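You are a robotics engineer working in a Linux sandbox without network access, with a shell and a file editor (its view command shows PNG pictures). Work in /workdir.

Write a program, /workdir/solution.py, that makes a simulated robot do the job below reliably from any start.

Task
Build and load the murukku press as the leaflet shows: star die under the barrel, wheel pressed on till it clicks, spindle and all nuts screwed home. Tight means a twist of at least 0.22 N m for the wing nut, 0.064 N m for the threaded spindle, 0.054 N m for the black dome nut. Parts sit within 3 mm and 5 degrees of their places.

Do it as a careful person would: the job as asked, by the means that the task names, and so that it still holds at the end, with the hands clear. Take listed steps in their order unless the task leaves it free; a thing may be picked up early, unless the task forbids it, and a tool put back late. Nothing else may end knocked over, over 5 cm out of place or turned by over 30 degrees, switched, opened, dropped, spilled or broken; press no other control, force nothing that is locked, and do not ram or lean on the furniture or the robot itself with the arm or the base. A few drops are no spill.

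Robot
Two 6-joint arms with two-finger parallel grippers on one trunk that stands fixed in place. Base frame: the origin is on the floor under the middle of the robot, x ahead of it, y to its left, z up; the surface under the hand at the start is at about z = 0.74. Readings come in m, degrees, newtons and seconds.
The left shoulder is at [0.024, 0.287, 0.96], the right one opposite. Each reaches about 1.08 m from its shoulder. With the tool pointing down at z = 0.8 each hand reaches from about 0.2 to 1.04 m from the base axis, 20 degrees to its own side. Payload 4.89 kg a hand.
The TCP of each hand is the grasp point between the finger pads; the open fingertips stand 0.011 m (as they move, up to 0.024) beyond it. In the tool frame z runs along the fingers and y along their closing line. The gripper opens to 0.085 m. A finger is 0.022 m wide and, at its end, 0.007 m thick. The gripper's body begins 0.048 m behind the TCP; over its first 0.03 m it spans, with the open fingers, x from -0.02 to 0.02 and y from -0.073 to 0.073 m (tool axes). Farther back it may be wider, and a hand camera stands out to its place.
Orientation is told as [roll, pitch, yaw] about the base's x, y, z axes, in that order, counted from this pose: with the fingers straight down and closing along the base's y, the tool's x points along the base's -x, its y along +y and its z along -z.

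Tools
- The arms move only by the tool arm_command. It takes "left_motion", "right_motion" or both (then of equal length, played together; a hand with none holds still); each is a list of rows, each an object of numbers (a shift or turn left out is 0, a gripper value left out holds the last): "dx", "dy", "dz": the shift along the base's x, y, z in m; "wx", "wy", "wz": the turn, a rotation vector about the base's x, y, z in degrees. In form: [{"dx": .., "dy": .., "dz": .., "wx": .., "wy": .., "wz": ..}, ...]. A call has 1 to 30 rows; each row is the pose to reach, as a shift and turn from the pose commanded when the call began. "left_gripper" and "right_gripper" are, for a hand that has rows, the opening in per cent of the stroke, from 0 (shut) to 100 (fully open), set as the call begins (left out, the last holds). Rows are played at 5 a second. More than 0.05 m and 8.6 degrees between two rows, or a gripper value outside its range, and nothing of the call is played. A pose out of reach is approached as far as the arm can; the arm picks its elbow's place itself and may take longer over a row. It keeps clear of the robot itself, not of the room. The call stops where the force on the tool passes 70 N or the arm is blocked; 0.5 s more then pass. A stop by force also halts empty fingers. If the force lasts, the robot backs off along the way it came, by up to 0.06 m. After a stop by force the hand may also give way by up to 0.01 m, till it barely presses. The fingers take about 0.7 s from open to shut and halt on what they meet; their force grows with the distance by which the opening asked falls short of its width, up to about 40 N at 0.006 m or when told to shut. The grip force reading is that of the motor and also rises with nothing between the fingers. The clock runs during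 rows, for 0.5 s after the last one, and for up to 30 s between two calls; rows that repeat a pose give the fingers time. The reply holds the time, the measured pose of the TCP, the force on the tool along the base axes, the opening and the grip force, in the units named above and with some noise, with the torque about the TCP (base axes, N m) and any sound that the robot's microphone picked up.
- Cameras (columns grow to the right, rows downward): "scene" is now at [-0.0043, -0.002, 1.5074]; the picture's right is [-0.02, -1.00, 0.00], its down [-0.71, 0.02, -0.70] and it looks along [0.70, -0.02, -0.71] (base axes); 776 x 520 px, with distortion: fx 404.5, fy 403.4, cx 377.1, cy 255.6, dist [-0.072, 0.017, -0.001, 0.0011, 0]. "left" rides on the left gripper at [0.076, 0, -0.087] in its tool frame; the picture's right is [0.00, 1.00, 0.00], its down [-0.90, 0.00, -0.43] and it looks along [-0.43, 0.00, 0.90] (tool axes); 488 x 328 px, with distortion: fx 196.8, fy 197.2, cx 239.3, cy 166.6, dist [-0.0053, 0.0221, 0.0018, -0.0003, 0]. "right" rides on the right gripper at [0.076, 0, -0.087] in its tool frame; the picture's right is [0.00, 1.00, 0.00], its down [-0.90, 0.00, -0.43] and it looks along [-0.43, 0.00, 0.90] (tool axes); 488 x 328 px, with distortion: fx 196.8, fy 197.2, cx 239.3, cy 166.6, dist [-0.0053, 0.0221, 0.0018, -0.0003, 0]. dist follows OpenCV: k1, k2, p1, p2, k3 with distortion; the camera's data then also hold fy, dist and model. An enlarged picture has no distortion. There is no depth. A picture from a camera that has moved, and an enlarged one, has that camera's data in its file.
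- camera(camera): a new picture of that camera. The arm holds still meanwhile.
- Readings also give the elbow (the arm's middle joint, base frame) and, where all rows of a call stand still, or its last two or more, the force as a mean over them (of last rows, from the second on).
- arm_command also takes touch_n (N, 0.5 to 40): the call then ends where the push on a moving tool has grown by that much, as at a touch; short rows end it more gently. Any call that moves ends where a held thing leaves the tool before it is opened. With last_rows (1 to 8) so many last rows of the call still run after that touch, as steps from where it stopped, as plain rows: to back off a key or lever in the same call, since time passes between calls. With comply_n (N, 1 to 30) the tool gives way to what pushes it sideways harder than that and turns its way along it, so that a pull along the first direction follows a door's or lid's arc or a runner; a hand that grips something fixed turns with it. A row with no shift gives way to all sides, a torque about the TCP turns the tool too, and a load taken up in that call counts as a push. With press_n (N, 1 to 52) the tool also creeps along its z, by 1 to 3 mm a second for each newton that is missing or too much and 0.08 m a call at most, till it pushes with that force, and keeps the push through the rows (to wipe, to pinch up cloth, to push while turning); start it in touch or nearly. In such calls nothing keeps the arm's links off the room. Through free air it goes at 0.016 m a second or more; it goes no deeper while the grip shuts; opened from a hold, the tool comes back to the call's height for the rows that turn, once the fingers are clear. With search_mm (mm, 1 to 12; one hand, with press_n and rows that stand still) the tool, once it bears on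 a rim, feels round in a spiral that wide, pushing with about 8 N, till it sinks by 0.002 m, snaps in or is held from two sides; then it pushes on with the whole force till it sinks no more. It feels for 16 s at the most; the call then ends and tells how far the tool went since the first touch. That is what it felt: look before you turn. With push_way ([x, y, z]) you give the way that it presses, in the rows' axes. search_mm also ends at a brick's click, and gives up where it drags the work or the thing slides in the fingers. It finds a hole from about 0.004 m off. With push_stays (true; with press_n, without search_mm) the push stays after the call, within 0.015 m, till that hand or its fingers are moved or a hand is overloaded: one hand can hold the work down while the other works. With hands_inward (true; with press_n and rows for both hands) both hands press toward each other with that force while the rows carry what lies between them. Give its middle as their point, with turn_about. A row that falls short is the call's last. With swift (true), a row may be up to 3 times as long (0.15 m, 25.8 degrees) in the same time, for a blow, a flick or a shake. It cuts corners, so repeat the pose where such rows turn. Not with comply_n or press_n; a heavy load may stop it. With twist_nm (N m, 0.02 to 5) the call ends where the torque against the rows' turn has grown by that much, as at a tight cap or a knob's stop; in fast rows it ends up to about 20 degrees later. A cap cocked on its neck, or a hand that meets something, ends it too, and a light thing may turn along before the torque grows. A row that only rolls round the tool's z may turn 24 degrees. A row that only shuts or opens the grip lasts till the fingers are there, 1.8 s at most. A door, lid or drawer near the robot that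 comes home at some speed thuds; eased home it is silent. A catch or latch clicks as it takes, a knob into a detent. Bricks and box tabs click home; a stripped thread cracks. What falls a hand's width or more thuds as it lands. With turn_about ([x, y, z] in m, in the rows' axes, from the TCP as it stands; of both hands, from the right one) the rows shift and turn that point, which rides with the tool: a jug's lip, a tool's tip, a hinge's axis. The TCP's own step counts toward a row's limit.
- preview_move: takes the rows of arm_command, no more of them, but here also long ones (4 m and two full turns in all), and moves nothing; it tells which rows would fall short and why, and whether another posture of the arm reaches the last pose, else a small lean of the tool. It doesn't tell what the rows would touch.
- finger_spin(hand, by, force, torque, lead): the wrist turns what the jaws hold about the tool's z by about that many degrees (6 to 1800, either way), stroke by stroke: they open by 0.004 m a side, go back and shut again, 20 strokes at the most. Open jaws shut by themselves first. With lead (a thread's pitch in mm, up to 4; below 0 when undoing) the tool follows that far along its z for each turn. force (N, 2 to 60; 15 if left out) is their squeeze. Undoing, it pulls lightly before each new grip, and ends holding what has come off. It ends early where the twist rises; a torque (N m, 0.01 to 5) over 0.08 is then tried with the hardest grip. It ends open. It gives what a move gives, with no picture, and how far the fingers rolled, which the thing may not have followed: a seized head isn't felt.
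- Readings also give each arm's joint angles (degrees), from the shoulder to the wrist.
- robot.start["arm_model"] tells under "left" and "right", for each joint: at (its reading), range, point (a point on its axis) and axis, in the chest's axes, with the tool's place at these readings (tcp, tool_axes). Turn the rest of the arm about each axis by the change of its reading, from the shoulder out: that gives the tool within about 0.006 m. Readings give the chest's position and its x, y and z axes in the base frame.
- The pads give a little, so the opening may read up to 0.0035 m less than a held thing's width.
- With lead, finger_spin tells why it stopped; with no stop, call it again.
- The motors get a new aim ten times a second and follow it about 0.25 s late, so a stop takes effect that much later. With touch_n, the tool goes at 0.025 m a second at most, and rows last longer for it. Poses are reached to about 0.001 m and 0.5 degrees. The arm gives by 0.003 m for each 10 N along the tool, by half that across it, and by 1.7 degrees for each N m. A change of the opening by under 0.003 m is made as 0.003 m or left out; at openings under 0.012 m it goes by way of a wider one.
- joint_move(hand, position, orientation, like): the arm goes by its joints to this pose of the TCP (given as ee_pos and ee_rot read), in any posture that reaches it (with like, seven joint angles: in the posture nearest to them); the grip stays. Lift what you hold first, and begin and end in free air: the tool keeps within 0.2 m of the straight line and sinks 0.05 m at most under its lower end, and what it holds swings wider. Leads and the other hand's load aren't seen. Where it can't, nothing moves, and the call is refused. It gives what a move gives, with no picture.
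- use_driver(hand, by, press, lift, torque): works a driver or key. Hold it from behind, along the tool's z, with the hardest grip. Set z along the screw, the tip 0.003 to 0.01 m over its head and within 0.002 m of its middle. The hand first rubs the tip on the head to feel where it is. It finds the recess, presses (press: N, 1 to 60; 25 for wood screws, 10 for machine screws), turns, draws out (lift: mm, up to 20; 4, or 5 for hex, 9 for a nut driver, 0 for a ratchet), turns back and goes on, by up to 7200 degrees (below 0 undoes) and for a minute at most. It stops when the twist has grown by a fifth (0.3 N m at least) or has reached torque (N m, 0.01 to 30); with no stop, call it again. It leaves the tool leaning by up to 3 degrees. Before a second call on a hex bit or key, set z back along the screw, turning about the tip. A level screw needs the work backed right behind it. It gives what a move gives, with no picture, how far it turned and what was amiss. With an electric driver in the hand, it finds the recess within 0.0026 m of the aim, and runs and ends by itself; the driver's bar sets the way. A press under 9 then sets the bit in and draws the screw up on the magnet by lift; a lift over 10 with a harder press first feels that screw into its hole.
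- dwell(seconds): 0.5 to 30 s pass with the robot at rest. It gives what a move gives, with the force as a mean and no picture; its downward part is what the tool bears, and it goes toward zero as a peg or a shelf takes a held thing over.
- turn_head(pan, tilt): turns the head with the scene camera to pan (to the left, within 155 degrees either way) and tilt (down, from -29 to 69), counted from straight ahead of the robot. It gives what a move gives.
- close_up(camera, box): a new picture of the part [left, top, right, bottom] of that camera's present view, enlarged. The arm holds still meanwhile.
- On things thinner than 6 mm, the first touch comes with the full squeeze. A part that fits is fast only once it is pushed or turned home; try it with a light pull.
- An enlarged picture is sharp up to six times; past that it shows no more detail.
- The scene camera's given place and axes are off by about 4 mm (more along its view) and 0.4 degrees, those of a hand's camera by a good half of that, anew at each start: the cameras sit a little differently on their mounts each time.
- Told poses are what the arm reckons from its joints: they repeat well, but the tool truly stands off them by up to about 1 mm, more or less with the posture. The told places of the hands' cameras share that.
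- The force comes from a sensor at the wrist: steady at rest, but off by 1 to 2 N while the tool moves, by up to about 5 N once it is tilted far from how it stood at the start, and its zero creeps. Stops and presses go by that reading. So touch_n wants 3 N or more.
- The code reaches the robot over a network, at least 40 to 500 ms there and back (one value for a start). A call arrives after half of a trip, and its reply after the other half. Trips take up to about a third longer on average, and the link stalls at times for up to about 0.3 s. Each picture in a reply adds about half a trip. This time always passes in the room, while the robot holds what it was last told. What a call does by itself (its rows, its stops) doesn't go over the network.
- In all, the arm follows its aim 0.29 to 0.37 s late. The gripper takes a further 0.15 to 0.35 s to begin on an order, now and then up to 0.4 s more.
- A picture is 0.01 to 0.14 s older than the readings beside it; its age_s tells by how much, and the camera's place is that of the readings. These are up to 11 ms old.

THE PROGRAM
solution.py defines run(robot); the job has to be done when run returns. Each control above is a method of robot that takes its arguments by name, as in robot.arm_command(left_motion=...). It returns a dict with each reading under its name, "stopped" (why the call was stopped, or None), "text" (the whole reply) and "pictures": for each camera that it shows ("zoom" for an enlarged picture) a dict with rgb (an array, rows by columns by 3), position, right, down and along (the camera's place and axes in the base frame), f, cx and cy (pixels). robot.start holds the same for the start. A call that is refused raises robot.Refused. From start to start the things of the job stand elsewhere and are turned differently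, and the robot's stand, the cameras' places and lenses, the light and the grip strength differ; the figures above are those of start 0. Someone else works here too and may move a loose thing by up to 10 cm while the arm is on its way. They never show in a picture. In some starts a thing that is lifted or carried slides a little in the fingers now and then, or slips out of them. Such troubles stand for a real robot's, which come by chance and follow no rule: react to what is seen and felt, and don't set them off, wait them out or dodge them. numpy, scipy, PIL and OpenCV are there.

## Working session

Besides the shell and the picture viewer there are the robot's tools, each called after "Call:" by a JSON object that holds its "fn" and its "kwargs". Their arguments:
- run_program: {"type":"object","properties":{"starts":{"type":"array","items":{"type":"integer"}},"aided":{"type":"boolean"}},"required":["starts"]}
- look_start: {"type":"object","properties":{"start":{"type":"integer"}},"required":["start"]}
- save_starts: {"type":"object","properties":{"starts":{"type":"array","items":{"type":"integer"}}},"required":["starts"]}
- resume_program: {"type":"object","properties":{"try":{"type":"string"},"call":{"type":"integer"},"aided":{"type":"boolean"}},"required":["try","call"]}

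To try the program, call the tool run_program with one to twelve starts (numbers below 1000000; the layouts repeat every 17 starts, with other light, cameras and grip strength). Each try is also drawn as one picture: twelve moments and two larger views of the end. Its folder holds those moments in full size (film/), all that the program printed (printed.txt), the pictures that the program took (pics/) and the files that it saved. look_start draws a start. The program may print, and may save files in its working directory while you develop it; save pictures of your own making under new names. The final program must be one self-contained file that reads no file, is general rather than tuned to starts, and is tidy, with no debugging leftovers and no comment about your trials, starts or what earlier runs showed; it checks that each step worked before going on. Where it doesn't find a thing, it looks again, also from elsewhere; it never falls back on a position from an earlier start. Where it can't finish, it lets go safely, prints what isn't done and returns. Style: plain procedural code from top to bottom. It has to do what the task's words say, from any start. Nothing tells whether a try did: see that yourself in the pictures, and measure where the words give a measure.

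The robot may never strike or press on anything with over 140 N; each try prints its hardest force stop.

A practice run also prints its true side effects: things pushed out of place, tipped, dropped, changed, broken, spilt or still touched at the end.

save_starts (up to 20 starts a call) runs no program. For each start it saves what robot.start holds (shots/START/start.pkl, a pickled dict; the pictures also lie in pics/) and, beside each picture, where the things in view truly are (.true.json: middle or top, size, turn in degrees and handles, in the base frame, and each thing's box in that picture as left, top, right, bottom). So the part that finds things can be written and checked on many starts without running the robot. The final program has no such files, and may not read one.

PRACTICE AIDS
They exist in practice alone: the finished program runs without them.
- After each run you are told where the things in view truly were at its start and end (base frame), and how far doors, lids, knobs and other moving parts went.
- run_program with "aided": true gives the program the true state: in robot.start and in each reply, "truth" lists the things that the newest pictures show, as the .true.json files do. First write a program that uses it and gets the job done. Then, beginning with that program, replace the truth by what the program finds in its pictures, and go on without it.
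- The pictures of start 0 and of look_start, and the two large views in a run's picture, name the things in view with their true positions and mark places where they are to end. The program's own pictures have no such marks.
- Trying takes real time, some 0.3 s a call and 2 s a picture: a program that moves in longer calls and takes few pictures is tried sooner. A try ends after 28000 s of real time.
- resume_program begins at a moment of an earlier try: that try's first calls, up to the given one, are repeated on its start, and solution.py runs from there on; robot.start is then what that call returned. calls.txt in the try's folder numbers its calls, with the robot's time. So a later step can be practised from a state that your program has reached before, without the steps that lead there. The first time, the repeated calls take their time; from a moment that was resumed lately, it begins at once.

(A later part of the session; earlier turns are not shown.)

```bash
cd /workdir && cat src/h_handle.py src/j_job.py
```

```text
# ---------------------------------------------------------------- planning grasps

ANY_TILT, SMALL_TILT = range(0, 91, 5), range(0, 31, 5)
BACK_OFF, RELEASE_GAP = 45 * MM, 7 * MM


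def seat(pose, yaws=ALL_ROUND, entry=0, drop=0, tilts=SMALL_TILT, grips=None, way_in=None):
    """A place for a part. It is guided over the last entry mm and let go drop mm above the place;
    tilts are the allowed angles between the fingers and the part's axis."""
    return SimpleNamespace(pose=pose, yaws=yaws, entry=entry * MM, drop=drop * MM, tilts=tilts, grips=grips,
                           way_in=MM * np.array(way_in or [(0, 0, entry + 35), (0, 0, entry + 7)]))


def grasps(part, place):
    """(cost, tool pose on the part, width), cheapest first."""
    found = []
    for (rank, (point, width, bite, sides)), tilt in itertools.product(enumerate(part.grips[:place.grips]), place.tilts):
        for way, aside, side in itertools.product(SIDES[:1 + (tilt > 0)], (0, 4, -4)[:1 + 2 * (tilt > 0)], sides):
            grasp = shift(*MM * np.array(point)) @ turn(Z, side) @ turn(Y, way * tilt) @ DOWN
            found.append((tilt / 25 + 0.5 * rank + abs(aside) / 20,
                          grasp @ shift(aside * MM, 0, bite * MM - fingertip(width * MM)), width * MM))
    return sorted(found, key=lambda choice: choice[0])


def awkwardness(cell, tree, hand, stations):
    """How ill the arm suits these (tool, width) pairs; infinite if one of them won't do."""
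    joints = [joints_for(hand, tool) for tool, _ in stations]
    if any(q is None for q in joints):
        return np.inf
    room = AMPLE
    for tool, width in stations:
        room = min(room, clearance(cell, tree, hand, tool, width))
        if room < 0:
            return np.inf
    return (0.6 * max(1 - room / (5 * MM), 0) + max(1 - min(q[2] for q in joints) / 25, 0)
            + 0.3 * (joints[0][5] / 170) ** 4 + 0.5 * (angle(stations[0][0][:3, 2], -Z) / 45) ** 2)


def lift_of(cell, thing):
    """How far the part must rise to be free of its holder."""
    return 50 * MM if thing.name == "spindle" and thing.pose[2, 2] > 0.9 else 35 * MM


def plan_move(cell, thing, seats, without=()):
    """The best hand, grasp and seat for taking the part straight to one of the seats, or None."""
    part, tree = KINDS[thing.name], obstacles(cell, [thing, *without])
    own, known = cKDTree(part.cloud), {}
    loose = [apply(other.pose, KINDS[other.name].cloud) for other in cell.things
             if not other.fitted and not any(other is spared for spared in (thing, *without))]
    loose = cKDTree(np.concatenate(loose + [np.zeros((1, 3))]))
    goals = [(place, place.pose @ turn(Z, yaw)) for place in seats for yaw in place.yaws]
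    goals = [(place, goal) for place, goal in goals if all(
        loose.query(apply(goal, part.sparse) + step, distance_upper_bound=5 * MM)[0].min() > 4 * MM
        for step in between(place.way_in[0], place.way_in[-1], 15 * MM))]

    def fits(grasp, opening):
        points = np.concatenate([apply(frame, FINGER_POINTS) for frame in finger_frames(opening)] + [BODY_POINTS])
        return all(own.query(apply(grasp @ shift(z=-back * MM), points), distance_upper_bound=2 * MM)[0].min() > 1.6 * MM
                   for back in (0, 12, 24))

    def taking(hand, tool, width, opening):
        stations = [(tool, width)] + [(tool @ shift(z=-share * BACK_OFF), opening) for share in (0, 0.3, 0.6, 1)]
        return awkwardness(cell, tree, hand, stations + [(shift(z=lift_of(cell, thing)) @ tool, width)])

    def leaving(hand, place, tool, width):
        key = (hand, id(place), width, np.round(tool, 4).__add__(0.0).tobytes())
        if key not in known:
            last = shift(z=place.drop) @ tool
            known[key] = awkwardness(cell, tree, hand, [(last, width)] + [
                (last @ shift(z=-share * BACK_OFF), width + RELEASE_GAP) for share in (0, 0.5, 1)] + [
                (shift(*step) @ tool, width) for step in place.way_in])
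        return known[key]

    best = SimpleNamespace(cost=np.inf)
    for cost, grasp, width in grasps(part, seats[0]) if goals else ():
        tool = thing.pose @ grasp
        if cost >= best.cost:
            break
        for hand, gap in itertools.product(HANDS if tool[2, 2] < -0.4 else (), (14 * MM, RELEASE_GAP)):
            so_far = cost + 0.4 * (gap == RELEASE_GAP)
            so_far += taking(hand, tool, width, width + gap) if so_far < best.cost else 0
            if so_far < best.cost and fits(grasp, width + RELEASE_GAP):
                for place, goal in goals:
                    total = so_far + leaving(hand, place, goal @ grasp, width)
                    total += 0.1 * np.linalg.norm(turn_between(tool, goal @ grasp)) / 180 if total < best.cost else 0
                    if total < best.cost:
                        best = SimpleNamespace(cost=total, thing=thing, hand=hand, grasp=grasp, width=width,
                                               opening=width + gap, place=place, goal=goal)
    return best if best.cost < np.inf else None


# ---------------------------------------------------------------- picking and placing

def view_of_part(cell, hand, thing, size):
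    part = KINDS[thing.name]
    view = photo(cell, hand, around(middle_of(thing), part.radius + size))
    return view | {"blocks": view["blocks"] + scenery(cell, thing)}


def pick(cell, plan):
    thing, hand, part = plan.thing, plan.hand, KINDS[plan.thing.name]
    travel(cell, hand, thing.pose @ plan.grasp @ shift(z=-BACK_OFF), plan.opening)
    views = prepared([view_of_part(cell, hand, thing, 10 * MM)], part, middle_of(thing))
    pose, _, share = locate(views, part.shape, [thing.pose], grid(4, 4, 0, 0.5), 0.5 * MM, 1, (1.5, 1.5, 0.5, 1, 1, 1))
    if share < (0.2 if part.ridged else 0.35):
        raise Trouble(f"the {thing.name} isn't where it was")
    thing.pose = pose
    tool = pose @ plan.grasp
    if slide(cell, hand, tool @ shift(z=-0.7 * BACK_OFF), tool, step=5 * MM, touch_n=5):
        if np.linalg.norm(tool_of(cell, hand)[:3, 3] - tool[:3, 3]) > 2 * MM:
            slide(cell, hand, tool @ shift(z=-BACK_OFF))
            raise Trouble(f"the fingers met something on their way to the {thing.name}")
    off = inverse(tool) @ tool_of(cell, hand)
    plan.grasp = plan.grasp @ shift(off[0, 3], 0, off[2, 3]) @ turn(Y, turn_between(np.eye(4), off)[1])
    set_width(cell, hand, plan.width - part.give if part.give else 0)
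    cell.held = plan
    check_grip(cell)
    plan.looks = in_fingers(cell, view_of_part(cell, hand, thing, 18 * MM))
    slide(cell, hand, shift(z=lift_of(cell, thing)) @ tool, step=8 * MM)
    check_grip(cell)


def check_grip(cell):
    plan = cell.held
    surplus = width_of(cell, plan.hand) - plan.width + KINDS[plan.thing.name].give
    if not -5 * MM < surplus < 3 * MM or cell.now[plan.hand + "_grasp_force"] < 1.5:
        raise Trouble(f"the fingers don't hold the {plan.thing.name}")


def in_fingers(cell, view):
    """The held part's pose in the tool's frame, as it looks in this picture."""
    plan, part, tool = cell.held, KINDS[cell.held.thing.name], tool_of(cell, cell.held.hand)
    squashed = tool @ np.diag([1, 1 - part.give / plan.width, 1, 1])
    views = prepared([view | {"blocks": view["blocks"][:2]}], part, tool[:3, 3])
    guess, pads = inverse(plan.grasp), plan.grasp @ shift(z=fingertip(plan.width) - 5 * MM)
    pose, _, share = locate(views, part.shape, [squashed @ guess], grid(4, 0, 2, 0.5) @ tool[:3, :3].T, 0.5 * MM, 1,
                            (1.5, 0.5, 0.7, 1, 2, 1), pads)
    if share < (0.2 if part.ridged else 0.3):
        raise Trouble(f"the {plan.thing.name} isn't to be seen in the fingers")
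    return inverse(squashed) @ pose


def sight(cell):
    """One picture shows whether the part has slid in the fingers, and how far the press is off its noted place."""
    plan, part = cell.held, KINDS[cell.held.thing.name]
    tool = tool_of(cell, plan.hand)
    plan.thing.pose = tool @ inverse(plan.grasp)
    view = view_of_part(cell, plan.hand, plan.thing, 18 * MM)
    looks = in_fingers(cell, view)
    points = edge_points(part.shape, apply(inverse(tool @ looks), view["eye"][:3, 3]), 2 * MM)[0]
    before, after = (project(view, apply(tool @ pose, points)) for pose in (plan.looks, looks))
    slid = cKDTree(before).query(after)[0].mean() * pixel_size(view, tool[:3, 3])
    L(f'slid {slid/MM:.2f}', (looks[:3,3]-plan.looks[:3,3])/MM, turn_between(plan.looks,looks))
    if slid > 0.6 * MM:
        plan.grasp, plan.looks = plan.grasp @ plan.looks @ inverse(looks), looks
    view["blocks"].append((part.shape, tool @ looks))
    standing = [(BASE, cell.base)] + [(KINDS[thing.name].shape, thing.pose) for thing in cell.things if thing.fitted]
    x, shares = refine(lambda x: [(view | {"eye": shift(*-x * MM) @ view["eye"]}, *item) for item in standing],
                       (1, 1, 0.4), (8, 6, 4, 3, 2))
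    L('base off',x,shares)
    return x * MM


def height_over(cell, goal):
    """How high the held part is above this pose."""
    return (tool_of(cell, cell.held.hand) @ inverse(cell.held.grasp))[2, 3] - goal[2, 3]


def sink(cell, goal, depth, force):
    """Lowers the held part straight down to depth above the goal; whether it got there."""
    hand = cell.held.hand
    slide(cell, hand, shift(z=depth - height_over(cell, goal)) @ cell.aim[hand], step=4 * MM, touch_n=force)
    return height_over(cell, goal) < max(depth, 0) + 1.5 * MM


def lower(cell, goal):
    """Lowers the held part into its place, feeling for the way in if it lands on a rim."""
    hand, place = cell.held.hand, cell.held.place
    end = place.drop or -1.5 * MM
    inside = max(place.entry - 6 * MM, end)
    slide(cell, hand, shift(z=inside) @ goal @ cell.held.grasp, step=3 * MM, touch_n=4)
    if height_over(cell, goal) > max(inside, 0) + 1.5 * MM:
        play(cell, hand, [cell.aim[hand]] * 3, press_n=8, search_mm=5, push_way=[0, 0, -1])
    if height_over(cell, goal) > max(inside, 0) + 1.5 * MM or (
            height_over(cell, goal) > place.drop + 1.5 * MM and not sink(cell, goal, end, 10)):
        raise Trouble(f"the {cell.held.thing.name} doesn't go in")


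def let_go(cell):
    plan = cell.held
    set_width(cell, plan.hand, plan.width + RELEASE_GAP)
    cell.held = None
    slide(cell, plan.hand, cell.aim[plan.hand] @ shift(z=-BACK_OFF))


def bring(cell):
    """Carries the held part to just before its place, and gives the place as the hand's camera sees it."""
    plan = cell.held
    travel(cell, plan.hand, shift(*plan.place.way_in[0]) @ plan.goal @ plan.grasp)
    check_grip(cell)
    goal = shift(*sight(cell)) @ plan.goal
    slide(cell, plan.hand, *[shift(*step) @ goal @ plan.grasp for step in plan.place.way_in], step=8 * MM)
    return goal


def put(cell):
    plan = cell.held
    goal = bring(cell)
    lower(cell, goal)
    plan.thing.pose = plan.goal
    let_go(cell)


def seated(cell, thing):
    """Whether the part is seen to be where it was put."""
    part, wanted = KINDS[thing.name], thing.pose
    pose, _, share = locate(views_of(cell, thing), part.shape, [wanted], grid(4, 4, 4, 0.7), 0.7 * MM, 1, (2, 2, 2, 3, 3, 3))
    thing.pose = pose
    return share > 0.35 and np.linalg.norm(pose[:3, 3] - wanted[:3, 3]) < 2.5 * MM and angle(pose[:3, 2], Z) < 4


# ---------------------------------------------------------------- the job

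def new_cell(robot):
    cell = SimpleNamespace(robot=robot, now=robot.start, lens={hand: np.eye(4) for hand in HANDS}, base=None,
                           things=[], held=None)
    cell.aim = {hand: tool_of(cell, hand) for hand in HANDS}
    return cell


def on_base(cell, x, y, z):
    return cell.base @ shift(x * MM, y * MM, z * MM)


def over(cell, name, z):
    """The place at height z over the middle of a part that is fitted."""
    host = [thing for thing in cell.things if thing.name == name and thing.fitted][-1]
    return moved_to(cell.base, (*middle_of(host)[:2], cell.base[2, 3] + z * MM))


def place_for(cell, thing):
    """The part's seat in the press."""
    side = SIDES[sum(other.fitted and other.name == thing.name for other in cell.things) % 2]
    if thing.name == "catch pan":
        return seat(on_base(cell, -8, 0, PLATE_TOP), [0], way_in=[(-90, 0, 14), (0, 0, 12), (0, 0, 6)])
    if thing.name == "steel die":
        return seat(on_base(cell, 0, SIDE_RING_Y if thing.slotted else -SIDE_RING_Y, PLATE_TOP),
                    (0, 180) if thing.slotted else ALL_ROUND, entry=3, drop=1)
    if thing.name == "star die":
        return seat(on_base(cell, 0, 0, DECK_TOP), entry=4, drop=1)
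    if thing.name == "barrel":
        return seat(over(cell, "star die", 55), entry=9)
    if thing.name == "dough":
        return seat(over(cell, "barrel", 55), entry=62, drop=46)
    if thing.name == "piston":
        return seat(over(cell, "barrel", 91), entry=26, drop=3)
    if thing.name == "sleeve":
        return seat(on_base(cell, 0, side * STUD_Y, DECK_TOP), entry=108, drop=2)
    if thing.name == "bridge":
        return seat(on_base(cell, 0, 0, 136), (0, 180), entry=24)
    if thing.name == "washer":
        return seat(on_base(cell, 0, side * STUD_Y, 148), entry=12, drop=4.5)
    if thing.name == "wing nut":
        return seat(on_base(cell, 0, side * STUD_Y, 155), entry=5, tilts=[0], grips=1)
    if thing.name == "spindle":
        return seat(on_base(cell, 0, 0, 150), entry=8, tilts=(0, 5, 10, 15))


def push_pan_home(cell, hand, pan):
    """The shut fingers push the pan by its tab till it meets the back stop."""
    before, behind = (moved_to(tool_of(cell, hand), on_base(cell, x, 0, 50)[:3, 3]) for x in (-87, -64))
    slide(cell, hand, shift(z=25 * MM) @ before, width=0)
    slide(cell, hand, before)
    slide(cell, hand, behind, step=3 * MM, touch_n=4)
    slide(cell, hand, before, shift(z=40 * MM) @ before)
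    pan.pose = on_base(cell, 0, 0, PLATE_TOP)


def free_spots(cell, thing):
    """A few clear places on the front of the board, away from the pan's way in."""
    radius, tree = KINDS[thing.name].radius, obstacles(cell, [thing])
    spots = MM * np.array([(x, y, 0) for x in range(-200, -90, 15) for y in range(-390, 391, 15)])
    if not any(other.fitted for other in cell.things):
        spots = spots[np.abs(spots[:, 1]) > radius + 80 * MM]
    spots = apply(cell.base, spots)
    spots = spots[on_board(cell, spots, radius + 10 * MM)]
    room = tree.query(spots + 10 * MM * Z)[0] - radius
    merit = np.minimum(room, 60 * MM) - 0.05 * np.linalg.norm(spots - thing.pose[:3, 3], axis=1)
    chosen = []
    for i in np.argsort(-merit):
        if room[i] > 15 * MM and all(np.linalg.norm(spots[i] - other) > 0.1 for other in chosen):
            chosen.append(spots[i])
    return chosen[:3]


def upright_seats(cell, thing):
    if thing.name == "spindle":
        return [seat(on_base(cell, *TUBE_AT, 0), entry=TUBE_TOP, tilts=ANY_TILT)]
    return [seat(moved_to(cell.base, spot), range(0, 360, 30), tilts=ANY_TILT) for spot in free_spots(cell, thing)]


def lying_seats(cell, thing):
    """Places at which the part lies as it does now, but with its top toward the robot."""
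    rotation = turn(Z, 180 - heading(thing.pose[:3, 2])) @ moved_to(thing.pose, (0, 0, 0))
    return [seat(resting(cell, KINDS[thing.name], spot, turn(Z, yaw) @ rotation), [0], tilts=ANY_TILT)
            for spot in free_spots(cell, thing) for yaw in (0, 40, -40)]


def set_down(cell, thing, seats):
    """Takes a loose part to one of the seats; False if there is no way."""
    plan = plan_move(cell, thing, seats) if seats else None
    if plan:
        L('setdown plan',plan.hand,f'{plan.cost:.2f}',rel(thing.pose@plan.grasp),'->',rel(plan.goal@plan.grasp))
        pick(cell, plan)
        put(cell)
    return bool(plan)


def take_up(cell, name):
    """Takes up a part in a grasp that suits its seat, after standing it up if need be."""
    for _ in range(4):
        thing = find(cell, name)
        plan = plan_move(cell, thing, [place_for(cell, thing)])
        if plan:
            L('plan',plan.hand,f'{plan.cost:.2f}',rel(thing.pose@plan.grasp),'->',rel(plan.goal@plan.grasp))
            pick(cell, plan)
            return plan
        if not set_down(cell, thing, upright_seats(cell, thing)) and not set_down(cell, thing, lying_seats(cell, thing)):
            break
    raise Trouble(f"there is no way to take the {name}")


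def recover(cell):
    """After trouble: frees the hand and takes it up, out of the way."""
    plan = cell.held
    if plan:
        cell.held = None
        set_width(cell, plan.hand, plan.width + RELEASE_GAP)


def get_ready(cell):
    take_bearings(cell)
    views = survey(cell)
    cell.base = locate(views, BASE, [cell.base], grid(12, 12, 9, 1.5), 1.3 * MM, 1, (4, 4, 4, 0.1, 0.1, 1))[0]
    note_fixtures(cell)
    spot_parts(cell, views)
    close = measure_base(cell, "right") + measure_base(cell, "left")
    cell.base = locate(close, BASE, [cell.base], grid(2, 2, 2, 1), MM, 1, (2, 2, 2, 0.1, 0.1, 0.5))[0]
    note_fixtures(cell)
```

```bash
cd /workdir && cat dev/build.py dev/hooks.py dev/m1.py dev/x1.py dev/lib.py dev/lg dev/fm.py; cat dev/fake.py
```

```text
"build.py [main.py [state.pkl]] [keep]: with no arguments the final program"
import sys,glob,base64,zlib,re
a=[x for x in sys.argv[1:] if x!='keep']
s=''.join(open(f).read() for f in sorted(glob.glob('/workdir/src/*.py'))).rstrip()+'\n'
if a:
    st=base64.b64encode(zlib.compress(open(a[1],'rb').read())).decode() if len(a)>1 else ''
    first=int(re.search(r'state_(\d+)',a[1]).group(1)) if st else 0
    s+=f'\nKEEP={"keep" in sys.argv}\nSTATE="{st}"\nFIRST={first}\n'+open('/workdir/dev/hooks.py').read()+open(a[0]).read()
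compile(s,'s','exec'); open('/workdir/solution.py','w').write(s); print(len(s.split('\n')),'lines')

# ======== DEV HOOKS
import pickle,time,base64,os,zlib,json
np.set_printoptions(precision=2,suppress=True,linewidth=170)
_D=SimpleNamespace(cell=None,n=0,log=open('log.txt','w'),rec=[],k=0,moves=open('moves.txt','w'))
def L(*a):
    print(f"[{_D.n}|{_D.cell.now['time']:.0f}s]" if _D.cell else '',*a,file=_D.log,flush=True)
def rel(T):
    R=inverse(_D.cell.base)@T if getattr(_D.cell,'base',None) is not None else T
    return f"{(R[:3,3]*1000).round(1)} tilt {angle(R[:3,2],Z):.1f} dir {heading(R[:3,2]):.0f} yaw {heading(R[:3,0]):.0f}"
class _Robot:
    def __init__(s,r): s.r=r; s.start=r.start; s.Refused=r.Refused
    def __getattr__(s,k):
        def f(**a):
            r=getattr(s.r,k)(**a); _D.n+=1
            if k=='arm_command': print(_D.n,json.dumps([a,{x:r[x] for x in r if x.endswith(('ee_pos','ee_rot','stopped','text'))}]),file=_D.moves,flush=True)
            if k not in('close_up','camera','preview_move'):
                h='left' if 'left_motion' in a or a.get('hand')=='left' else 'right'
                o={x:y for x,y in a.items() if 'motion' not in x}
                if r['stopped'] or set(o)-{h+'_gripper'} or len(a.get(h+'_motion',[]))==1 or 'sound' in r['text'].lower() or 'heard' in r['text'].lower():
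                    b=_D.cell.base[:3,3] if getattr(_D.cell,'base',None) is not None else 0
                    extra=[l for l in r['text'].split('\n') if not l.startswith(('time','left','right','chest','head'))]
                    L('   >',k[:3],h[0],len(a.get(h+'_motion',[])),{x.replace(h+'_',''):np.round(y,3).tolist() for x,y in o.items()},((np.array(r[h+'_ee_pos'])-b)*1000).round(1),np.array(r[h+'_ee_rot']),'F',np.array(r[h+'_force']),'T',np.array(r[h+'_torque']),'w',round(r[h+'_width']*1000,1),r[h+'_grasp_force'],' '.join(extra).replace('the force on the tool changed by as much as was asked','TOUCH').split('; the commanded pose')[0][:400] if 'search_mm' not in a and 'press_n' not in a else ' '.join(extra)[:500])
            return r
        return f
_locate=locate
def locate(views,shape,guesses,offsets,*a,**k):
    t0=time.time(); res=_locate(views,shape,guesses,offsets,*a,**k)
    who=sys._getframe(1).f_code.co_name
    if who not in('candidates','spot_parts'):
        name=([n for n,p in KINDS.items() if p.shape is shape]+['-'])[0].replace('steel ','')
        L(' locate',who,name,rel(res[0]),f'share {res[2]:.2f} moved {np.linalg.norm(res[0][:3,3]-guesses[0][:3,3])*1000:.1f}mm {angle(res[0][:3,2],guesses[0][:3,2]):.1f}deg {time.time()-t0:.1f}s')
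        ims=[]
        for v in views[:3]:
            im=v['rgb'].copy(); _,px,_=outline_in(v,shape,res[0],6)
            for u,w in px: cv2.circle(im,(int(round(u*8)),int(round(w*8))),6,(0,255,0),-1,cv2.LINE_AA,3)
            ims.append(cv2.resize(im,(488,327)))
        _D.k+=1; cv2.imwrite(f'fit_{_D.n:04d}_{_D.k:03d}_{who}_{name.replace(" ","")}.jpg',np.hstack(ims)[:,:,::-1])
        if KEEP: _D.rec.append((who,name,[{x:v[x] for x in('rgb','eye','f','centre')}|{'blocks':v['blocks']} for v in views],guesses[0],res[0],res[2],_D.n))
    return res
import sys,traceback
def save(tag):
    c=_D.cell; pickle.dump({k:v for k,v in vars(c).items() if k not in('robot','now','fixed')},open(f'state_{_D.n:04d}_{tag}.pkl','wb'))
def dev_cell(robot):
    c=new_cell(_Robot(robot)); _D.cell=c
    if STATE:
        vars(c).update(pickle.loads(zlib.decompress(base64.b64decode(STATE)))); note_fixtures(c); _D.n=FIRST
    return c
def run(robot):
    c=dev_cell(robot)
    try: dev_main(c)
    except Exception: L(traceback.format_exc()); print(traceback.format_exc()[-150:])
    finally:
        if KEEP: pickle.dump(_D.rec,open('rec.pkl','wb'))
ORDER=["catch pan","steel die","steel die","star die","barrel","dough","piston","sleeve","sleeve","bridge","washer","washer"]
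def dev_main(cell):
    if not STATE:
        get_ready(cell)
        for t in cell.things: L(t.name,rel(t.pose))
        save('ready')
    for name in ORDER[sum(t.fitted for t in cell.things):]:
      for attempt in range(3):
        L('=====',name)
        try:
            plan=take_up(cell,name); thing=plan.thing; put(cell)
            if name=='catch pan': push_pan_home(cell,plan.hand,thing)
            L('seated',seated(cell,thing)); thing.fitted=True
            save(name.replace(' ','')); break
        except Trouble as e:
            L('TROUBLE',e); recover(cell)
      else: return
    plan=retry(take_up,cell,'wing nut'); hand=plan.hand
    plan.goal=bring(cell); save('nutover')
def retry(f,*a):
    for i in range(3):
        try: return f(*a)
        except Trouble as e: L('TROUBLE',e); recover(a[0])
def twist(cell,hand,axis,deg,dz=0,step=22,width=None,**o):
    n=int(abs(deg)/step+0.999); A=cell.aim[hand]
    poses=[shift(z=dz*s)@turned_about(A,axis,Z,deg*s) for s in np.linspace(0,1,n+1)[width is None:]]
    return follow(cell,hand,poses,width,**o)
def dev_main(cell):
    plan=cell.held; hand=plan.hand; goal=plan.goal; ax=goal[:3,3]
    def st(t=''): L(t,'nut',rel(tool_of(cell,hand)@inverse(plan.grasp)),cell.now[hand+'_joint angles'][-1],cell.now[hand+'_force'],cell.now[hand+'_torque'],cell.now[hand+'_width'])
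    q=joints_for(hand,tool_of(cell,hand))
    twist(cell,hand,ax,q[5]+165); st('wound')
    sink(cell,goal,-3*MM,4); st('touch')
    twist(cell,hand,ax,-330,press_n=5,twist_nm=0.15); st()
    for k in range(14):
        twist(cell,hand,ax,180,1*MM,width=0.048)
        stop=twist(cell,hand,ax,-180,-1.625*MM,width=0,twist_nm=0.08,step=22 if k<7 else 8); st()
        if stop: break
    for i in range(12):
        twist(cell,hand,ax,-4,step=2); cell.now=cell.robot.dwell(seconds=0.5); st()
        if cell.now[hand+'_torque'][2]>0.45: break
    photo(cell,hand,around(goal[:3,3],0.035))
    let_go(cell); plan.thing.pose=shift(z=-4.6*MM)@tool_of(cell,hand)@shift(z=BACK_OFF)@inverse(plan.grasp);plan.thing.pose=moved_to(plan.thing.pose,apply(cell.base,[0,0.058,0.1504])); L(seated(cell,plan.thing))
import sys,glob,pickle,json,time
sys.path.insert(0,'/workdir/dev')
from mont import mont
for _f in sorted(glob.glob('/workdir/src/*.py')): exec(compile(open(_f).read(),_f,'exec'))
np.set_printoptions(precision=4,suppress=True,linewidth=170)
def draw(view,shape,pose,img=None,col=(0,255,0),spacing=5,k=1):
    if img is None:
        img=view['rgb'].copy()
        if k!=1: img=cv2.resize(img,None,fx=k,fy=k,interpolation=cv2.INTER_CUBIC)
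    _,px,_=outline_in(view,shape,pose,spacing)
    for u,v in (px+0.5)*k-0.5: cv2.circle(img,(int(round(u*8)),int(round(v*8))),6,col,-1,cv2.LINE_AA,3)
    return img
def rect(view,T,x0,x1,y0,y1,res=0.1,grid=5):
    xs=np.arange(x0,x1,res); ys=np.arange(y1,y0,-res)
    P=np.stack(np.broadcast_arrays(xs[None,:],ys[:,None],0*xs[None,:]),-1)*MM
    im=sample(view['rgb'],project(view,apply(T,P))).copy()
    ov=im.copy()
    for x in range(int(np.ceil(x0/grid))*grid,int(x1),grid):
        u=int((x-x0)/res); cv2.line(ov,(u,0),(u,im.shape[0]),(0,255,255),1); cv2.putText(im,str(x),(u+1,im.shape[0]-3),0,0.35,(255,255,0),1); cv2.putText(ov,str(x),(u+1,im.shape[0]-3),0,0.35,(255,255,0),1)
    for y in range(int(np.ceil(y0/grid))*grid,int(y1),grid):
        v=int((y1-y)/res); cv2.line(ov,(0,v),(im.shape[1],v),(0,255,255),1); cv2.putText(im,str(y),(1,v-2),0,0.35,(255,255,0),1); cv2.putText(ov,str(y),(1,v-2),0,0.35,(255,255,0),1)
    return cv2.addWeighted(im,0.7,ov,0.3,0)
from scipy.spatial import cKDTree
def measure(fn,p0,items,free=None,reaches=(5,4,3,2,2,2),spread=[2,2,2,2,2,5],damp=1.0):
    "items: list of [views,pose]; joint fit of dims and poses"
    p=dict(p0); free=free or list(p)
    for reach in reaches:
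        S=fn(**p); V=[fn(**dict(p,**{k:p[k]+0.02})) for k in free]; n=len(free)
        A=np.eye(n)*damp; b=np.zeros(n); keep=[]
        for it in items:
            Ap=np.diag(np.r_[np.zeros(n),1/np.array(spread,float)**2]); bp=np.zeros(n+6)
            for v in it[0]:
                pts,px,nr=outline_in(v,S,it[1],4)
                if len(pts)<8: continue
                miss,clear=nearest_edges(v,px,nr,reach); J=[]
                for s in V:
                    q,qx,_=outline_in(v,s,it[1],4); dd,i=cKDTree(q).query(pts); j=np.sum((qx[i]-px)*nr,1)/0.02
                    j[dd>0.06*MM]=0; J.append(j)
                for e in np.eye(6): J.append(np.sum((project(v,apply(it[1]@nudge(0.01*e),pts))-px)*nr,1)/0.01)
                J=np.array(J).T; w=clear/(1+(miss/(0.5*reach))**2)**2/reach**2
                Ap+=J.T@(J*w[:,None]); bp+=J.T@(w*miss)
            D=np.linalg.inv(Ap[n:,n:]); A+=Ap[:n,:n]-Ap[:n,n:]@D@Ap[n:,:n]; b+=bp[:n]-Ap[:n,n:]@D@bp[n:]; keep.append((D,Ap,bp))
        x=np.linalg.solve(A,b)
        for k,dx in zip(free,x): p[k]+=dx
        for it,(D,Ap,bp) in zip(items,keep): it[1]=it[1]@nudge(D@(bp[n:]-Ap[n:,:n]@x))
    print({k:round(float(v),2) for k,v in p.items()}); return p
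DATA={0:'006_start0',**{s:f'007_start{s}' for s in (1,2,3,4,5,7,8,10)}}
def data(s): return pickle.load(open(f'/workdir/runs/{DATA[s]}/data.pkl','rb'))
def L(*a): print(*a)
def load(path):
    c=SimpleNamespace(**pickle.load(open(glob.glob('/workdir/runs/'+path)[0],'rb'))); note_fixtures(c); return c
def rel(c,T):
    R=inverse(c.base)@T
    return f"{(R[:3,3]*1000).round(1)} tilt {angle(R[:3,2],Z):.1f} dir {heading(R[:3,2]):.0f} yaw {heading(R[:3,0]):.0f}"
#!/bin/bash
# lg run [from-pattern]
f=$(ls -d /workdir/runs/$1*|head -1)/log.txt
grep -v '^    [a-z~^]\|^  *[~^]*$' $f | sed -n "/${2:-.}/,\$p" | sed 's/  */ /g' | cut -c1-${W:-230}
"fm.py run pattern... : montage of fit pictures"
import sys,glob,cv2,numpy as np
sys.path.insert(0,'/workdir/dev'); from mont import mont
r=glob.glob(f'/workdir/runs/{sys.argv[1]}*')[0]; ims=[];names=[]
for p in sys.argv[2:]:
    for f in sorted(glob.glob(f'{r}/fit_*{p}*')+glob.glob(f'{r}/film/{p}*')+glob.glob(f'{r}/pics/{p}*png')):
        im=cv2.imread(f)[:,:,::-1]
        if 'fit_' in f:
            for k in range(im.shape[1]//488): ims.append(im[:,k*488:k*488+488]); names.append(f.split('/')[-1][4:-4])
        else: ims.append(im); names.append(f.split('/')[-1])
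mont(ims,names,cols=min(len(ims),3 if len(ims)<10 else 4),size=(488,327) if len(ims)<10 else (400,268)); print(len(ims))
"offline planning checks from truth-like poses"
exec(open('/workdir/dev/lib.py').read())
d=data(0); v=make_view(d['leaflet'])
for s,h in itertools.product(DATA,HANDS):
    d=data(s); tool=d[h+'_fa']['tool']; views=[make_view(d[h+k]) for k in('_fa','_fb')]; t0=time.time()
    guesses = [tool @ shift(z=z * MM) for z in (-6, -4, -2, 0, 2, 4, 6)]
    seen, _, share = locate(views, PAD_EDGES, guesses, grid(7, 6, 1, 0.5), 0.4 * MM, 5, (2, 2, 3, 0.2, 0.2, 0.2),CAMERA)
    Lz=inverse(views[0]["eye"]) @ tool @ inverse(seen) @ views[0]["eye"]; L0=pickle.load(open('/workdir/dev/LL.pkl','rb'))[s,h]
    print(s,h,round(share,2),Lz[:3,3]*1000,turn_between(np.eye(4),Lz),L0[:3,3]*1000,turn_between(np.eye(4),L0),round(time.time()-t0,1))
```

View /workdir/start0/pics/000_scene.png

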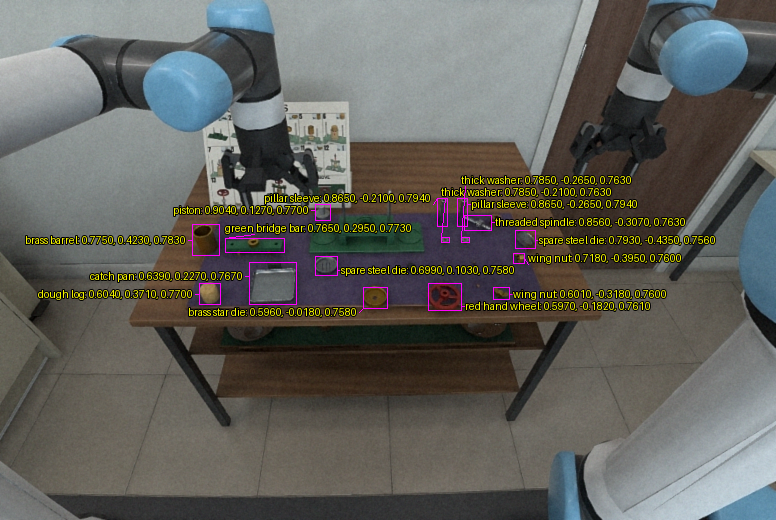

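```bash
cd /workdir && W=260 dev/lg 020_start3 | tail -75; cat runs/020_start3/printed.txt; ls runs/020_start3 runs/020_start3/film
```

```text
[411|754s] wound nut [ -1.9 58.6 166.6] tilt 0.2 dir -147 yaw -170 -164.9 [1.0, -0.7, -0.2] [0.12, 0.14, 0.0] 0.0159
[412|754s] > arm r 5 {'touch_n': 4} [ -1.3 58.8 189.9] [ -0.1 0.4 -169.7] F [ 0.8 -0.4 -0.4] T [ 0.06 0.13 -0.02] w 15.9 33.0 stopped in row 4 (right hand): TOUCH
[412|755s] touch nut [ -1.5 58.8 161.5] tilt 0.2 dir -147 yaw -170 -164.9 [0.8, -0.4, -0.4] [0.06, 0.13, -0.02] 0.0159
[413|755s] > arm r 15 {'press_n': 5, 'twist_nm': 0.15} [ -0. 58. 185.3] [ 0.5 0.5 -139.6] F [ 5.6 -2.1 3.4] T [-0.04 0. 0.03] w 15.9 32.9 
[413|759s] nut [ 0. 57.8 156.9] tilt 0.6 dir 158 yaw -140 165.1 [5.6, -2.1, 3.4] [-0.04, 0.0, 0.03] 0.0159
[415|763s] > arm r 10 {'twist_nm': 0.08, 'gripper': 0.0} [ 0.5 58. 182.5] [ 0.2 0.6 -139.4] F [ 7.3 -0.5 -0.4] T [0.13 0.04 0.01] w 15.9 32.8 
[415|767s] nut [ 0.5 58. 154.1] tilt 0.4 dir -172 yaw -139 164.8 [7.3, -0.5, -0.4] [0.13, 0.04, 0.01] 0.0159
[417|771s] > arm r 10 {'twist_nm': 0.08, 'gripper': 0.0} [ 0.4 58.2 182.9] [ 0.3 0.5 -139.4] F [7. 0.3 0.9] T [ 0.01 -0.04 0.02] w 15.9 32.9 
[417|775s] nut [ 0.4 58.1 154.5] tilt 0.4 dir 170 yaw -139 164.9 [7.0, 0.3, 0.9] [0.01, -0.04, 0.02] 0.0159
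[419|778s] > arm r 10 {'twist_nm': 0.08, 'gripper': 0.0} [ -0. 57.9 182.7] [ 0.4 0.6 -139.4] F [7.4 0. 1.1] T [ 0.09 -0.01 0.02] w 15.9 32.6 
[419|783s] nut [ 0.1 57.8 154.3] tilt 0.6 dir 171 yaw -139 164.9 [7.4, 0.0, 1.1] [0.09, -0.01, 0.02] 0.0159
[421|786s] > arm r 10 {'twist_nm': 0.08, 'gripper': 0.0} [ -0. 58. 181.6] [ 0.4 0.8 -139.6] F [7.5 0.8 0.5] T [0.02 0.09 0.01] w 15.9 33.0 
[421|792s] nut [ 0.1 57.9 153.2] tilt 0.7 dir -177 yaw -140 165.0 [7.5, 0.8, 0.5] [0.02, 0.09, 0.01] 0.0159
[423|795s] > arm r 10 {'twist_nm': 0.08, 'gripper': 0.0} [ -0. 58. 181.] [ 0.4 0.6 -139.5] F [7.3 0.7 0.8] T [0.05 0.05 0.01] w 15.9 32.2 
[423|800s] nut [ 0.1 57.9 152.6] tilt 0.6 dir 171 yaw -140 165.0 [7.3, 0.7, 0.8] [0.05, 0.05, 0.01] 0.0159
[425|804s] > arm r 10 {'twist_nm': 0.08, 'gripper': 0.0} [ -0.3 57.8 180.4] [ 0.4 0.5 -139.8] F [6.6 0.3 0.7] T [ 0.14 -0.01 0.03] w 15.9 32.3 
[425|808s] nut [ -0.3 57.6 152. ] tilt 0.5 dir 163 yaw -140 165.3 [6.6, 0.3, 0.7] [0.14, -0.01, 0.03] 0.0159
[427|811s] > arm r 10 {'twist_nm': 0.08, 'gripper': 0.0} [ -0.3 57.8 180. ] [ 0.4 0.6 -139.5] F [ 6.7 -2.4 0.7] T [0.05 0.01 0.01] w 15.9 32.5 
[427|815s] nut [ -0.2 57.7 151.6] tilt 0.6 dir 171 yaw -140 165.0 [6.7, -2.4, 0.7] [0.05, 0.01, 0.01] 0.0159
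[429|819s] > arm r 24 {'twist_nm': 0.08, 'gripper': 0.0} [ -0.7 57.4 179. ] [ 0.3 0.4 -139.5] F [ 3. -2.5 1.1] T [0. 0.02 0.02] w 15.9 33.1 
[429|827s] nut [ -0.7 57.3 150.6] tilt 0.4 dir 158 yaw -140 164.9 [3.0, -2.5, 1.1] [0.0, 0.02, 0.02] 0.0159
[431|830s] > arm r 24 {'twist_nm': 0.08, 'gripper': 0.0} [ -0.8 57.6 178.5] [ 0.4 0.4 -139.4] F [ 3.9 -2.4 1.2] T [0.08 0.29 0.02] w 15.9 32.8 
[431|838s] nut [ -0.8 57.4 150.1] tilt 0.5 dir 153 yaw -139 164.9 [3.9, -2.4, 1.2] [0.08, 0.29, 0.02] 0.0159
[433|841s] > arm r 24 {'twist_nm': 0.08, 'gripper': 0.0} [ -0.8 57.7 178.4] [ 0.4 0.4 -139.5] F [ 4.3 -2.4 1.9] T [0.03 0.18 0.02] w 15.9 32.9 
[433|849s] nut [ -0.8 57.5 150. ] tilt 0.5 dir 153 yaw -140 165.0 [4.3, -2.4, 1.9] [0.03, 0.18, 0.02] 0.0159
[435|853s] > arm r 24 {'twist_nm': 0.08, 'gripper': 0.0} [ -0.7 57.5 178.3] [ 0.3 0.3 -49.8] F [ 1.7 -0.5 0.6] T [ 0.08 0.14 -0.08] w 15.9 32.2 stopped in row 14 (right hand): the torque grew by the amount asked
[435|859s] nut [ -0.6 57.5 149.9] tilt 0.3 dir -138 yaw -50 75.0 [1.7, -0.5, 0.6] [0.08, 0.14, -0.08] 0.0159
[437|860s] > dwe r 0 {'seconds': 0.5} [ -0.7 57.5 178.3] [ 0.3 0.3 -53.8] F [ 1.3 -0.8 0.3] T [0.1 0.21 0.03] w 15.9 33.2 
[437|861s] nut [ -0.6 57.5 149.9] tilt 0.3 dir -141 yaw -54 79.1 [1.3, -0.8, 0.3] [0.1, 0.21, 0.03] 0.0159
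[439|862s] > dwe r 0 {'seconds': 0.5} [ -0.7 57.5 178.3] [ 0.3 0.3 -57.6] F [ 0.3 -1.3 0.1] T [0.18 0.08 0.03] w 15.9 32.6 
[439|863s] nut [ -0.6 57.5 149.9] tilt 0.3 dir -145 yaw -58 82.9 [0.3, -1.3, 0.1] [0.18, 0.08, 0.03] 0.0159
[441|864s] > dwe r 0 {'seconds': 0.5} [ -0.7 57.5 178.3] [ 0.2 0.2 -61.7] F [ 1.2 -0.6 0.4] T [0.08 0.14 0.06] w 15.9 32.9 
[441|865s] nut [ -0.7 57.4 149.9] tilt 0.3 dir -171 yaw -62 87.0 [1.2, -0.6, 0.4] [0.08, 0.14, 0.06] 0.0159
[443|866s] > dwe r 0 {'seconds': 0.5} [ -0.7 57.5 178.2] [ 0.2 0.2 -65.6] F [ 2. -0.8 0.8] T [0.11 0.3 0.06] w 15.9 33.1 
[443|867s] nut [ -0.7 57.4 149.8] tilt 0.3 dir -174 yaw -66 90.9 [2.0, -0.8, 0.8] [0.11, 0.3, 0.06] 0.0159
[445|868s] > dwe r 0 {'seconds': 0.5} [ -0.7 57.6 178.2] [ 0.2 0.2 -69.6] F [ 0.7 -0.9 1.2] T [0.13 0.14 0.07] w 16.3 32.4 
[445|869s] nut [ -0.7 57.5 149.8] tilt 0.3 dir -177 yaw -70 94.9 [0.7, -0.9, 1.2] [0.13, 0.14, 0.07] 0.0163
[447|870s] > dwe r 0 {'seconds': 0.5} [ -0.8 57.7 178.2] [ 0.2 0.2 -73.5] F [ 1.6 -0.6 0.4] T [0.11 0.25 0.11] w 16.3 32.7 
[447|871s] nut [ -0.8 57.6 149.8] tilt 0.3 dir 180 yaw -74 98.8 [1.6, -0.6, 0.4] [0.11, 0.25, 0.11] 0.0163
[449|872s] > dwe r 0 {'seconds': 0.5} [ -0.8 57.8 178.2] [ 0.2 0.2 -77.8] F [ 1.2 0. -0.1] T [0.08 0.22 0.08] w 16.3 32.4 
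[449|874s] nut [ -0.8 57.7 149.8] tilt 0.3 dir 176 yaw -78 103.1 [1.2, 0.0, -0.1] [0.08, 0.22, 0.08] 0.0163
[451|874s] > dwe r 0 {'seconds': 0.5} [ -0.8 57.9 178.2] [ 0.2 0.2 -81.4] F [ 1.2 -1. 0.1] T [0.16 0.17 0.12] w 16.3 33.0 
[451|876s] nut [ -0.8 57.8 149.8] tilt 0.3 dir 173 yaw -81 106.8 [1.2, -1.0, 0.1] [0.16, 0.17, 0.12] 0.0163
[453|877s] > dwe r 0 {'seconds': 0.5} [ -0.8 58. 178.2] [ 0.2 0.2 -85.6] F [ 1.7 -0.4 0.2] T [0.09 0.22 0.12] w 16.6 32.6 
[453|878s] nut [ -0.8 57.9 149.8] tilt 0.3 dir 170 yaw -86 110.9 [1.7, -0.4, 0.2] [0.09, 0.22, 0.12] 0.0166
[455|879s] > dwe r 0 {'seconds': 0.5} [ -0.7 57.8 178.2] [ 0.2 0.3 -89.8] F [1.9 2.1 0.2] T [0.12 0.19 0.09] w 16.6 32.9 
[455|880s] nut [ -0.7 57.7 149.8] tilt 0.3 dir -171 yaw -90 115.1 [1.9, 2.1, 0.2] [0.12, 0.19, 0.09] 0.0166
[457|881s] > dwe r 0 {'seconds': 0.5} [ -0.7 57.6 178.2] [ 0.2 0.3 -93.6] F [ 1.6 -0.8 0.2] T [0.04 0.19 0.07] w 16.6 32.7 
[457|882s] nut [ -0.7 57.5 149.8] tilt 0.3 dir -174 yaw -94 118.9 [1.6, -0.8, 0.2] [0.04, 0.19, 0.07] 0.0166
[459|883s] > dwe r 0 {'seconds': 0.5} [ -0.7 57.7 178.2] [ 0.2 0.3 -97.5] F [ 2.4 -0.7 0.1] T [0.2 0.23 0.05] w 16.6 32.5 
[459|884s] nut [ -0.7 57.6 149.8] tilt 0.3 dir -177 yaw -98 122.8 [2.4, -0.7, 0.1] [0.2, 0.23, 0.05] 0.0166
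[461|884s] > arm r 1 {'gripper': 28.013} [ -0.7 57.8 178.2] [ 0.1 0.3 -98. ] F [ 1.3 -1.2 0.1] T [ 0.17 0.22 -0.01] w 24.1 0.1 
[466|893s] locate seated wing nut [ -0.5 58.1 148.2] tilt 0.7 dir -145 yaw -98 share 0.43 moved 2.2mm 0.5deg 0.1s
[466|893s] True
runs/020_start3:
calls.txt
film
film.png
fit_0466_001_seated_wingnut.jpg
log.txt
moves.txt
pics
printed.txt
solution.py

runs/020_start3/film:
00_750s.png
01_750s.png
02_792s.png
03_792s.png
04_792s.png
05_837s.png
06_837s.png
07_882s.png
08_882s.png
09_882s.png
10_893s.png
11_893s.png
```

```bash
cd /workdir && tail -3 runs/020_start3/moves.txt | cut -c1-1800; ls v | head -50
```

```text
462 [{"right_motion": [{"dx": -6.635375939967325e-05, "dy": -5.0364527860127795e-05, "dz": 0.011249691577681076, "wx": 0.0, "wy": 0.0, "wz": 0.0}, {"dx": -0.0001327075187993465, "dy": -0.00010072905572026253, "dz": 0.02249938315536204, "wx": 0.0, "wy": 0.0, "wz": 0.0}, {"dx": -0.00019906127819901975, "dy": -0.00015109358358039032, "dz": 0.033749074733043005, "wx": 0.0, "wy": 0.0, "wz": 0.0}, {"dx": -0.000265415037598693, "dy": -0.00020145811144051812, "dz": 0.04499876631072408, "wx": 0.0, "wy": 0.0, "wz": 0.0}, {"dx": -0.000265415037598693, "dy": -0.00020145811144051812, "dz": 0.04499876631072408, "wx": 0.0, "wy": 0.0, "wz": 0.0}]}, {"stopped": null, "text": "time: 886.9\nleft_ee_pos: [0.4198, 0.5501, 1.1198]\nleft_ee_rot: [-0.1, 0.0, 0.3]\nleft_force: [0.3, 1.2, 0.1]\nleft_torque: [-0.15, 0.05, -0.01]\nleft_width: 0.0851\nleft_grasp_force: 0.2\nleft_joint angles: [-40.4, -18.3, 0.0, 108.5, 90.2, 89.9, -40.1]\nleft_elbow: [-0.0369, 0.3279, 1.363]\nright_ee_pos: [0.7541, 0.0574, 0.9754]\nright_ee_rot: [0.1, 0.3, -98.0]\nright_force: [1.3, -1.1, 0.3]\nright_torque: [0.18, 0.2, -0.03]\nright_width: 0.0241\nright_grasp_force: 0.0\nright_joint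 angles: [25.3, 52.7, 0.0, 37.3, 90.4, 89.8, 123.3]\nright_elbow: [0.363, -0.2691, 1.2171]\nright joints allow a turn about the tool's z of: [50.0, -290.0]\nchest position: [-0.0001, 0.0, 0.96]\nchest axes: [[1.0, 0.0, 0.0], [0.0, 1.0, 0.0], [0.0, 0.0, 1.0]]\nhead pan, tilt: [-2.6, 46.9]", "left_ee_pos": [0.4198, 0.5501, 1.1198], "left_ee_rot": [-0.1, 0.0, 0.3], "right_ee_pos": [0.7541, 0.0574, 0.9754], "right_ee_rot": [0.1, 0.3, -98.0]}]
463 [{"right_motion": [{"dx": -0.0009810996858047316, "dy": 0.00019213016309615333, "dz": 0.003146866128647896, "wx": 0.011973507626580742, "wy": 0.8037298644726709, "wz": 5.946563999448013}, {"dx": -0.002599036274946731, "dy": 0.00025574122402627353, "dz": 0.006292498568019944, "wx": 0.06504288665609516, "wy": 1.4078087175687197, "wz": 12.089476498120877}, {"dx": -0.0042169728640888415, "dy": 0.0003193522849563868, "dz": 0.009438131007391881, "wx": 0.1868111165992203, "wy": 2.0065796844840023, "wz": 18.229387802966652}, {"dx": -0.005834909453230841, "dy": 0.00038296334588650005, "dz": 0.01258376344676393, "wx": 0.37738393604681464, "wy": 2.5962566638530653, "wz": 24.365894566272956}, {"dx": -0.0074528460423729515, "dy": 0.00044657440681662025, "dz": 0.015729395886135866, "wx": 0.6368579371775169, "wy": 3.1730091848817015, "wz": 30.498584108065735}, {"dx": -0.009070782631515062, "dy": 0.0005101854677467335, "dz": 0.018875028325507803, "wx": 0.9653199702845243, "wy": 3.7329475899180906, "wz": 36.62703119747419}, {"dx": -0.010688719220657061, "dy": 0.0005737965286768537, "dz": 0.02202066076487985, "wx": 1.3628463954031727, "wy": 4.272107653903916, "wz": 42.75079463236597}, {"dx": -0.012306655809799172, "dy": 0.000637407589606967, "dz": 0.0251662932042519, "wx": 1.8295021686035478, "wy": 4.786434464872661, "wz": 48.86941355536689}, {"dx":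 -0.013924592398941282, "dy": 0.0007010186505370802, "dz": 0.028311925643623836, "wx": 2.3653397468008537, "wy": 5.271765375444269, "wz": 54.98240343723549}, {"dx": -0.015542528988083282, "dy": 0.0007646297114672004, "dz": 0.031457558082995773, "wx": 2.970397790696988, "wy": 5.723811817053134, "wz": 61.089251649348434}, {"dx": -0.017160465577225392, "dy": 0.0008282407723973137, "dz": 0.03460319052236771, "wx": 3.6446996405398826, "wy": 6.1
465 [{"right_motion": [{"dx": 0.0137620655157763, "dy": -0.031049579081973342, "dz": -0.006954991557389878, "wx": 0.00377099523915136, "wy": 0.00040076649633556297, "wz": 0.02614700491362715}, {"dx": 0.027380638318416084, "dy": -0.06199026967650576, "dz": -0.01419492359980401, "wx": 0.004381176709506702, "wy": -0.03365916684746036, "wz": 0.003315712565664982}, {"dx": 0.040999211121055756, "dy": -0.09293096027103818, "dz": -0.021434855642218142, "wx": 0.0030277620056152568, "wy": -0.052026132662169974, "wz": -0.01860149523112426}, {"dx": 0.05461778392369554, "dy": -0.1238716508655706, "dz": -0.028674787684632164, "wx": 0.0009574372000669281, "wy": -0.054621157512913306, "wz": -0.039712747331217595}, {"dx": 0.061427070325015376, "dy": -0.13934199616283682, "dz": -0.03229475370583923, "wx": 4.363323131140481e-05, "wy": -0.04999998730759966, "wz": -0.04999998730760687}, {"dx": 0.061427070325015376, "dy": -0.13934199616283682, "dz": -0.03229475370583923, "wx": 4.363323131140481e-05, "wy": -0.04999998730759966, "wz": -0.04999998730760687}], "right_gripper": 100.0}, {"stopped": null, "text": "time: 893.0\nleft_ee_pos: [0.42, 0.5499, 1.1198]\nleft_ee_rot: [-0.1, 0.0, 0.3]\nleft_force: [-0.1, 1.1, 0.3]\nleft_torque: [-0.13, -0.03, 0.02]\nleft_width: 0.0851\nleft_grasp_force: 0.1\nleft_joint angles: [-40.4, -18.3, 0.0, 108.5, 90.2, 89.9, -40.1]\nleft_elbow: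 [-0.0369, 0.3279, 1.363]\nright_ee_pos: [0.7896, -0.0811, 0.993]\nright_ee_rot: [0.0, 10.2, 0.0]\nright_force: [1.4, -0.9, 0.1]\nright_torque: [0.13, 0.24, -0.05]\nright_width: 0.0851\nright_grasp_force: 0.1\nright_joint angles: [14.6, 54.1, 0.0, 30.1, 74.4, 87.5, 14.3]\nright_elbow: [0.3908, -0.327, 1.209]\nright joints allow a turn about the tool's z of: [160.0, -190.0]\nchest position: [-0.0001, 0.0, 0.96]\nchest axes: [[1.
m.png
m1.png
m2.png
m3.png
m_left.png
m_right.png
```

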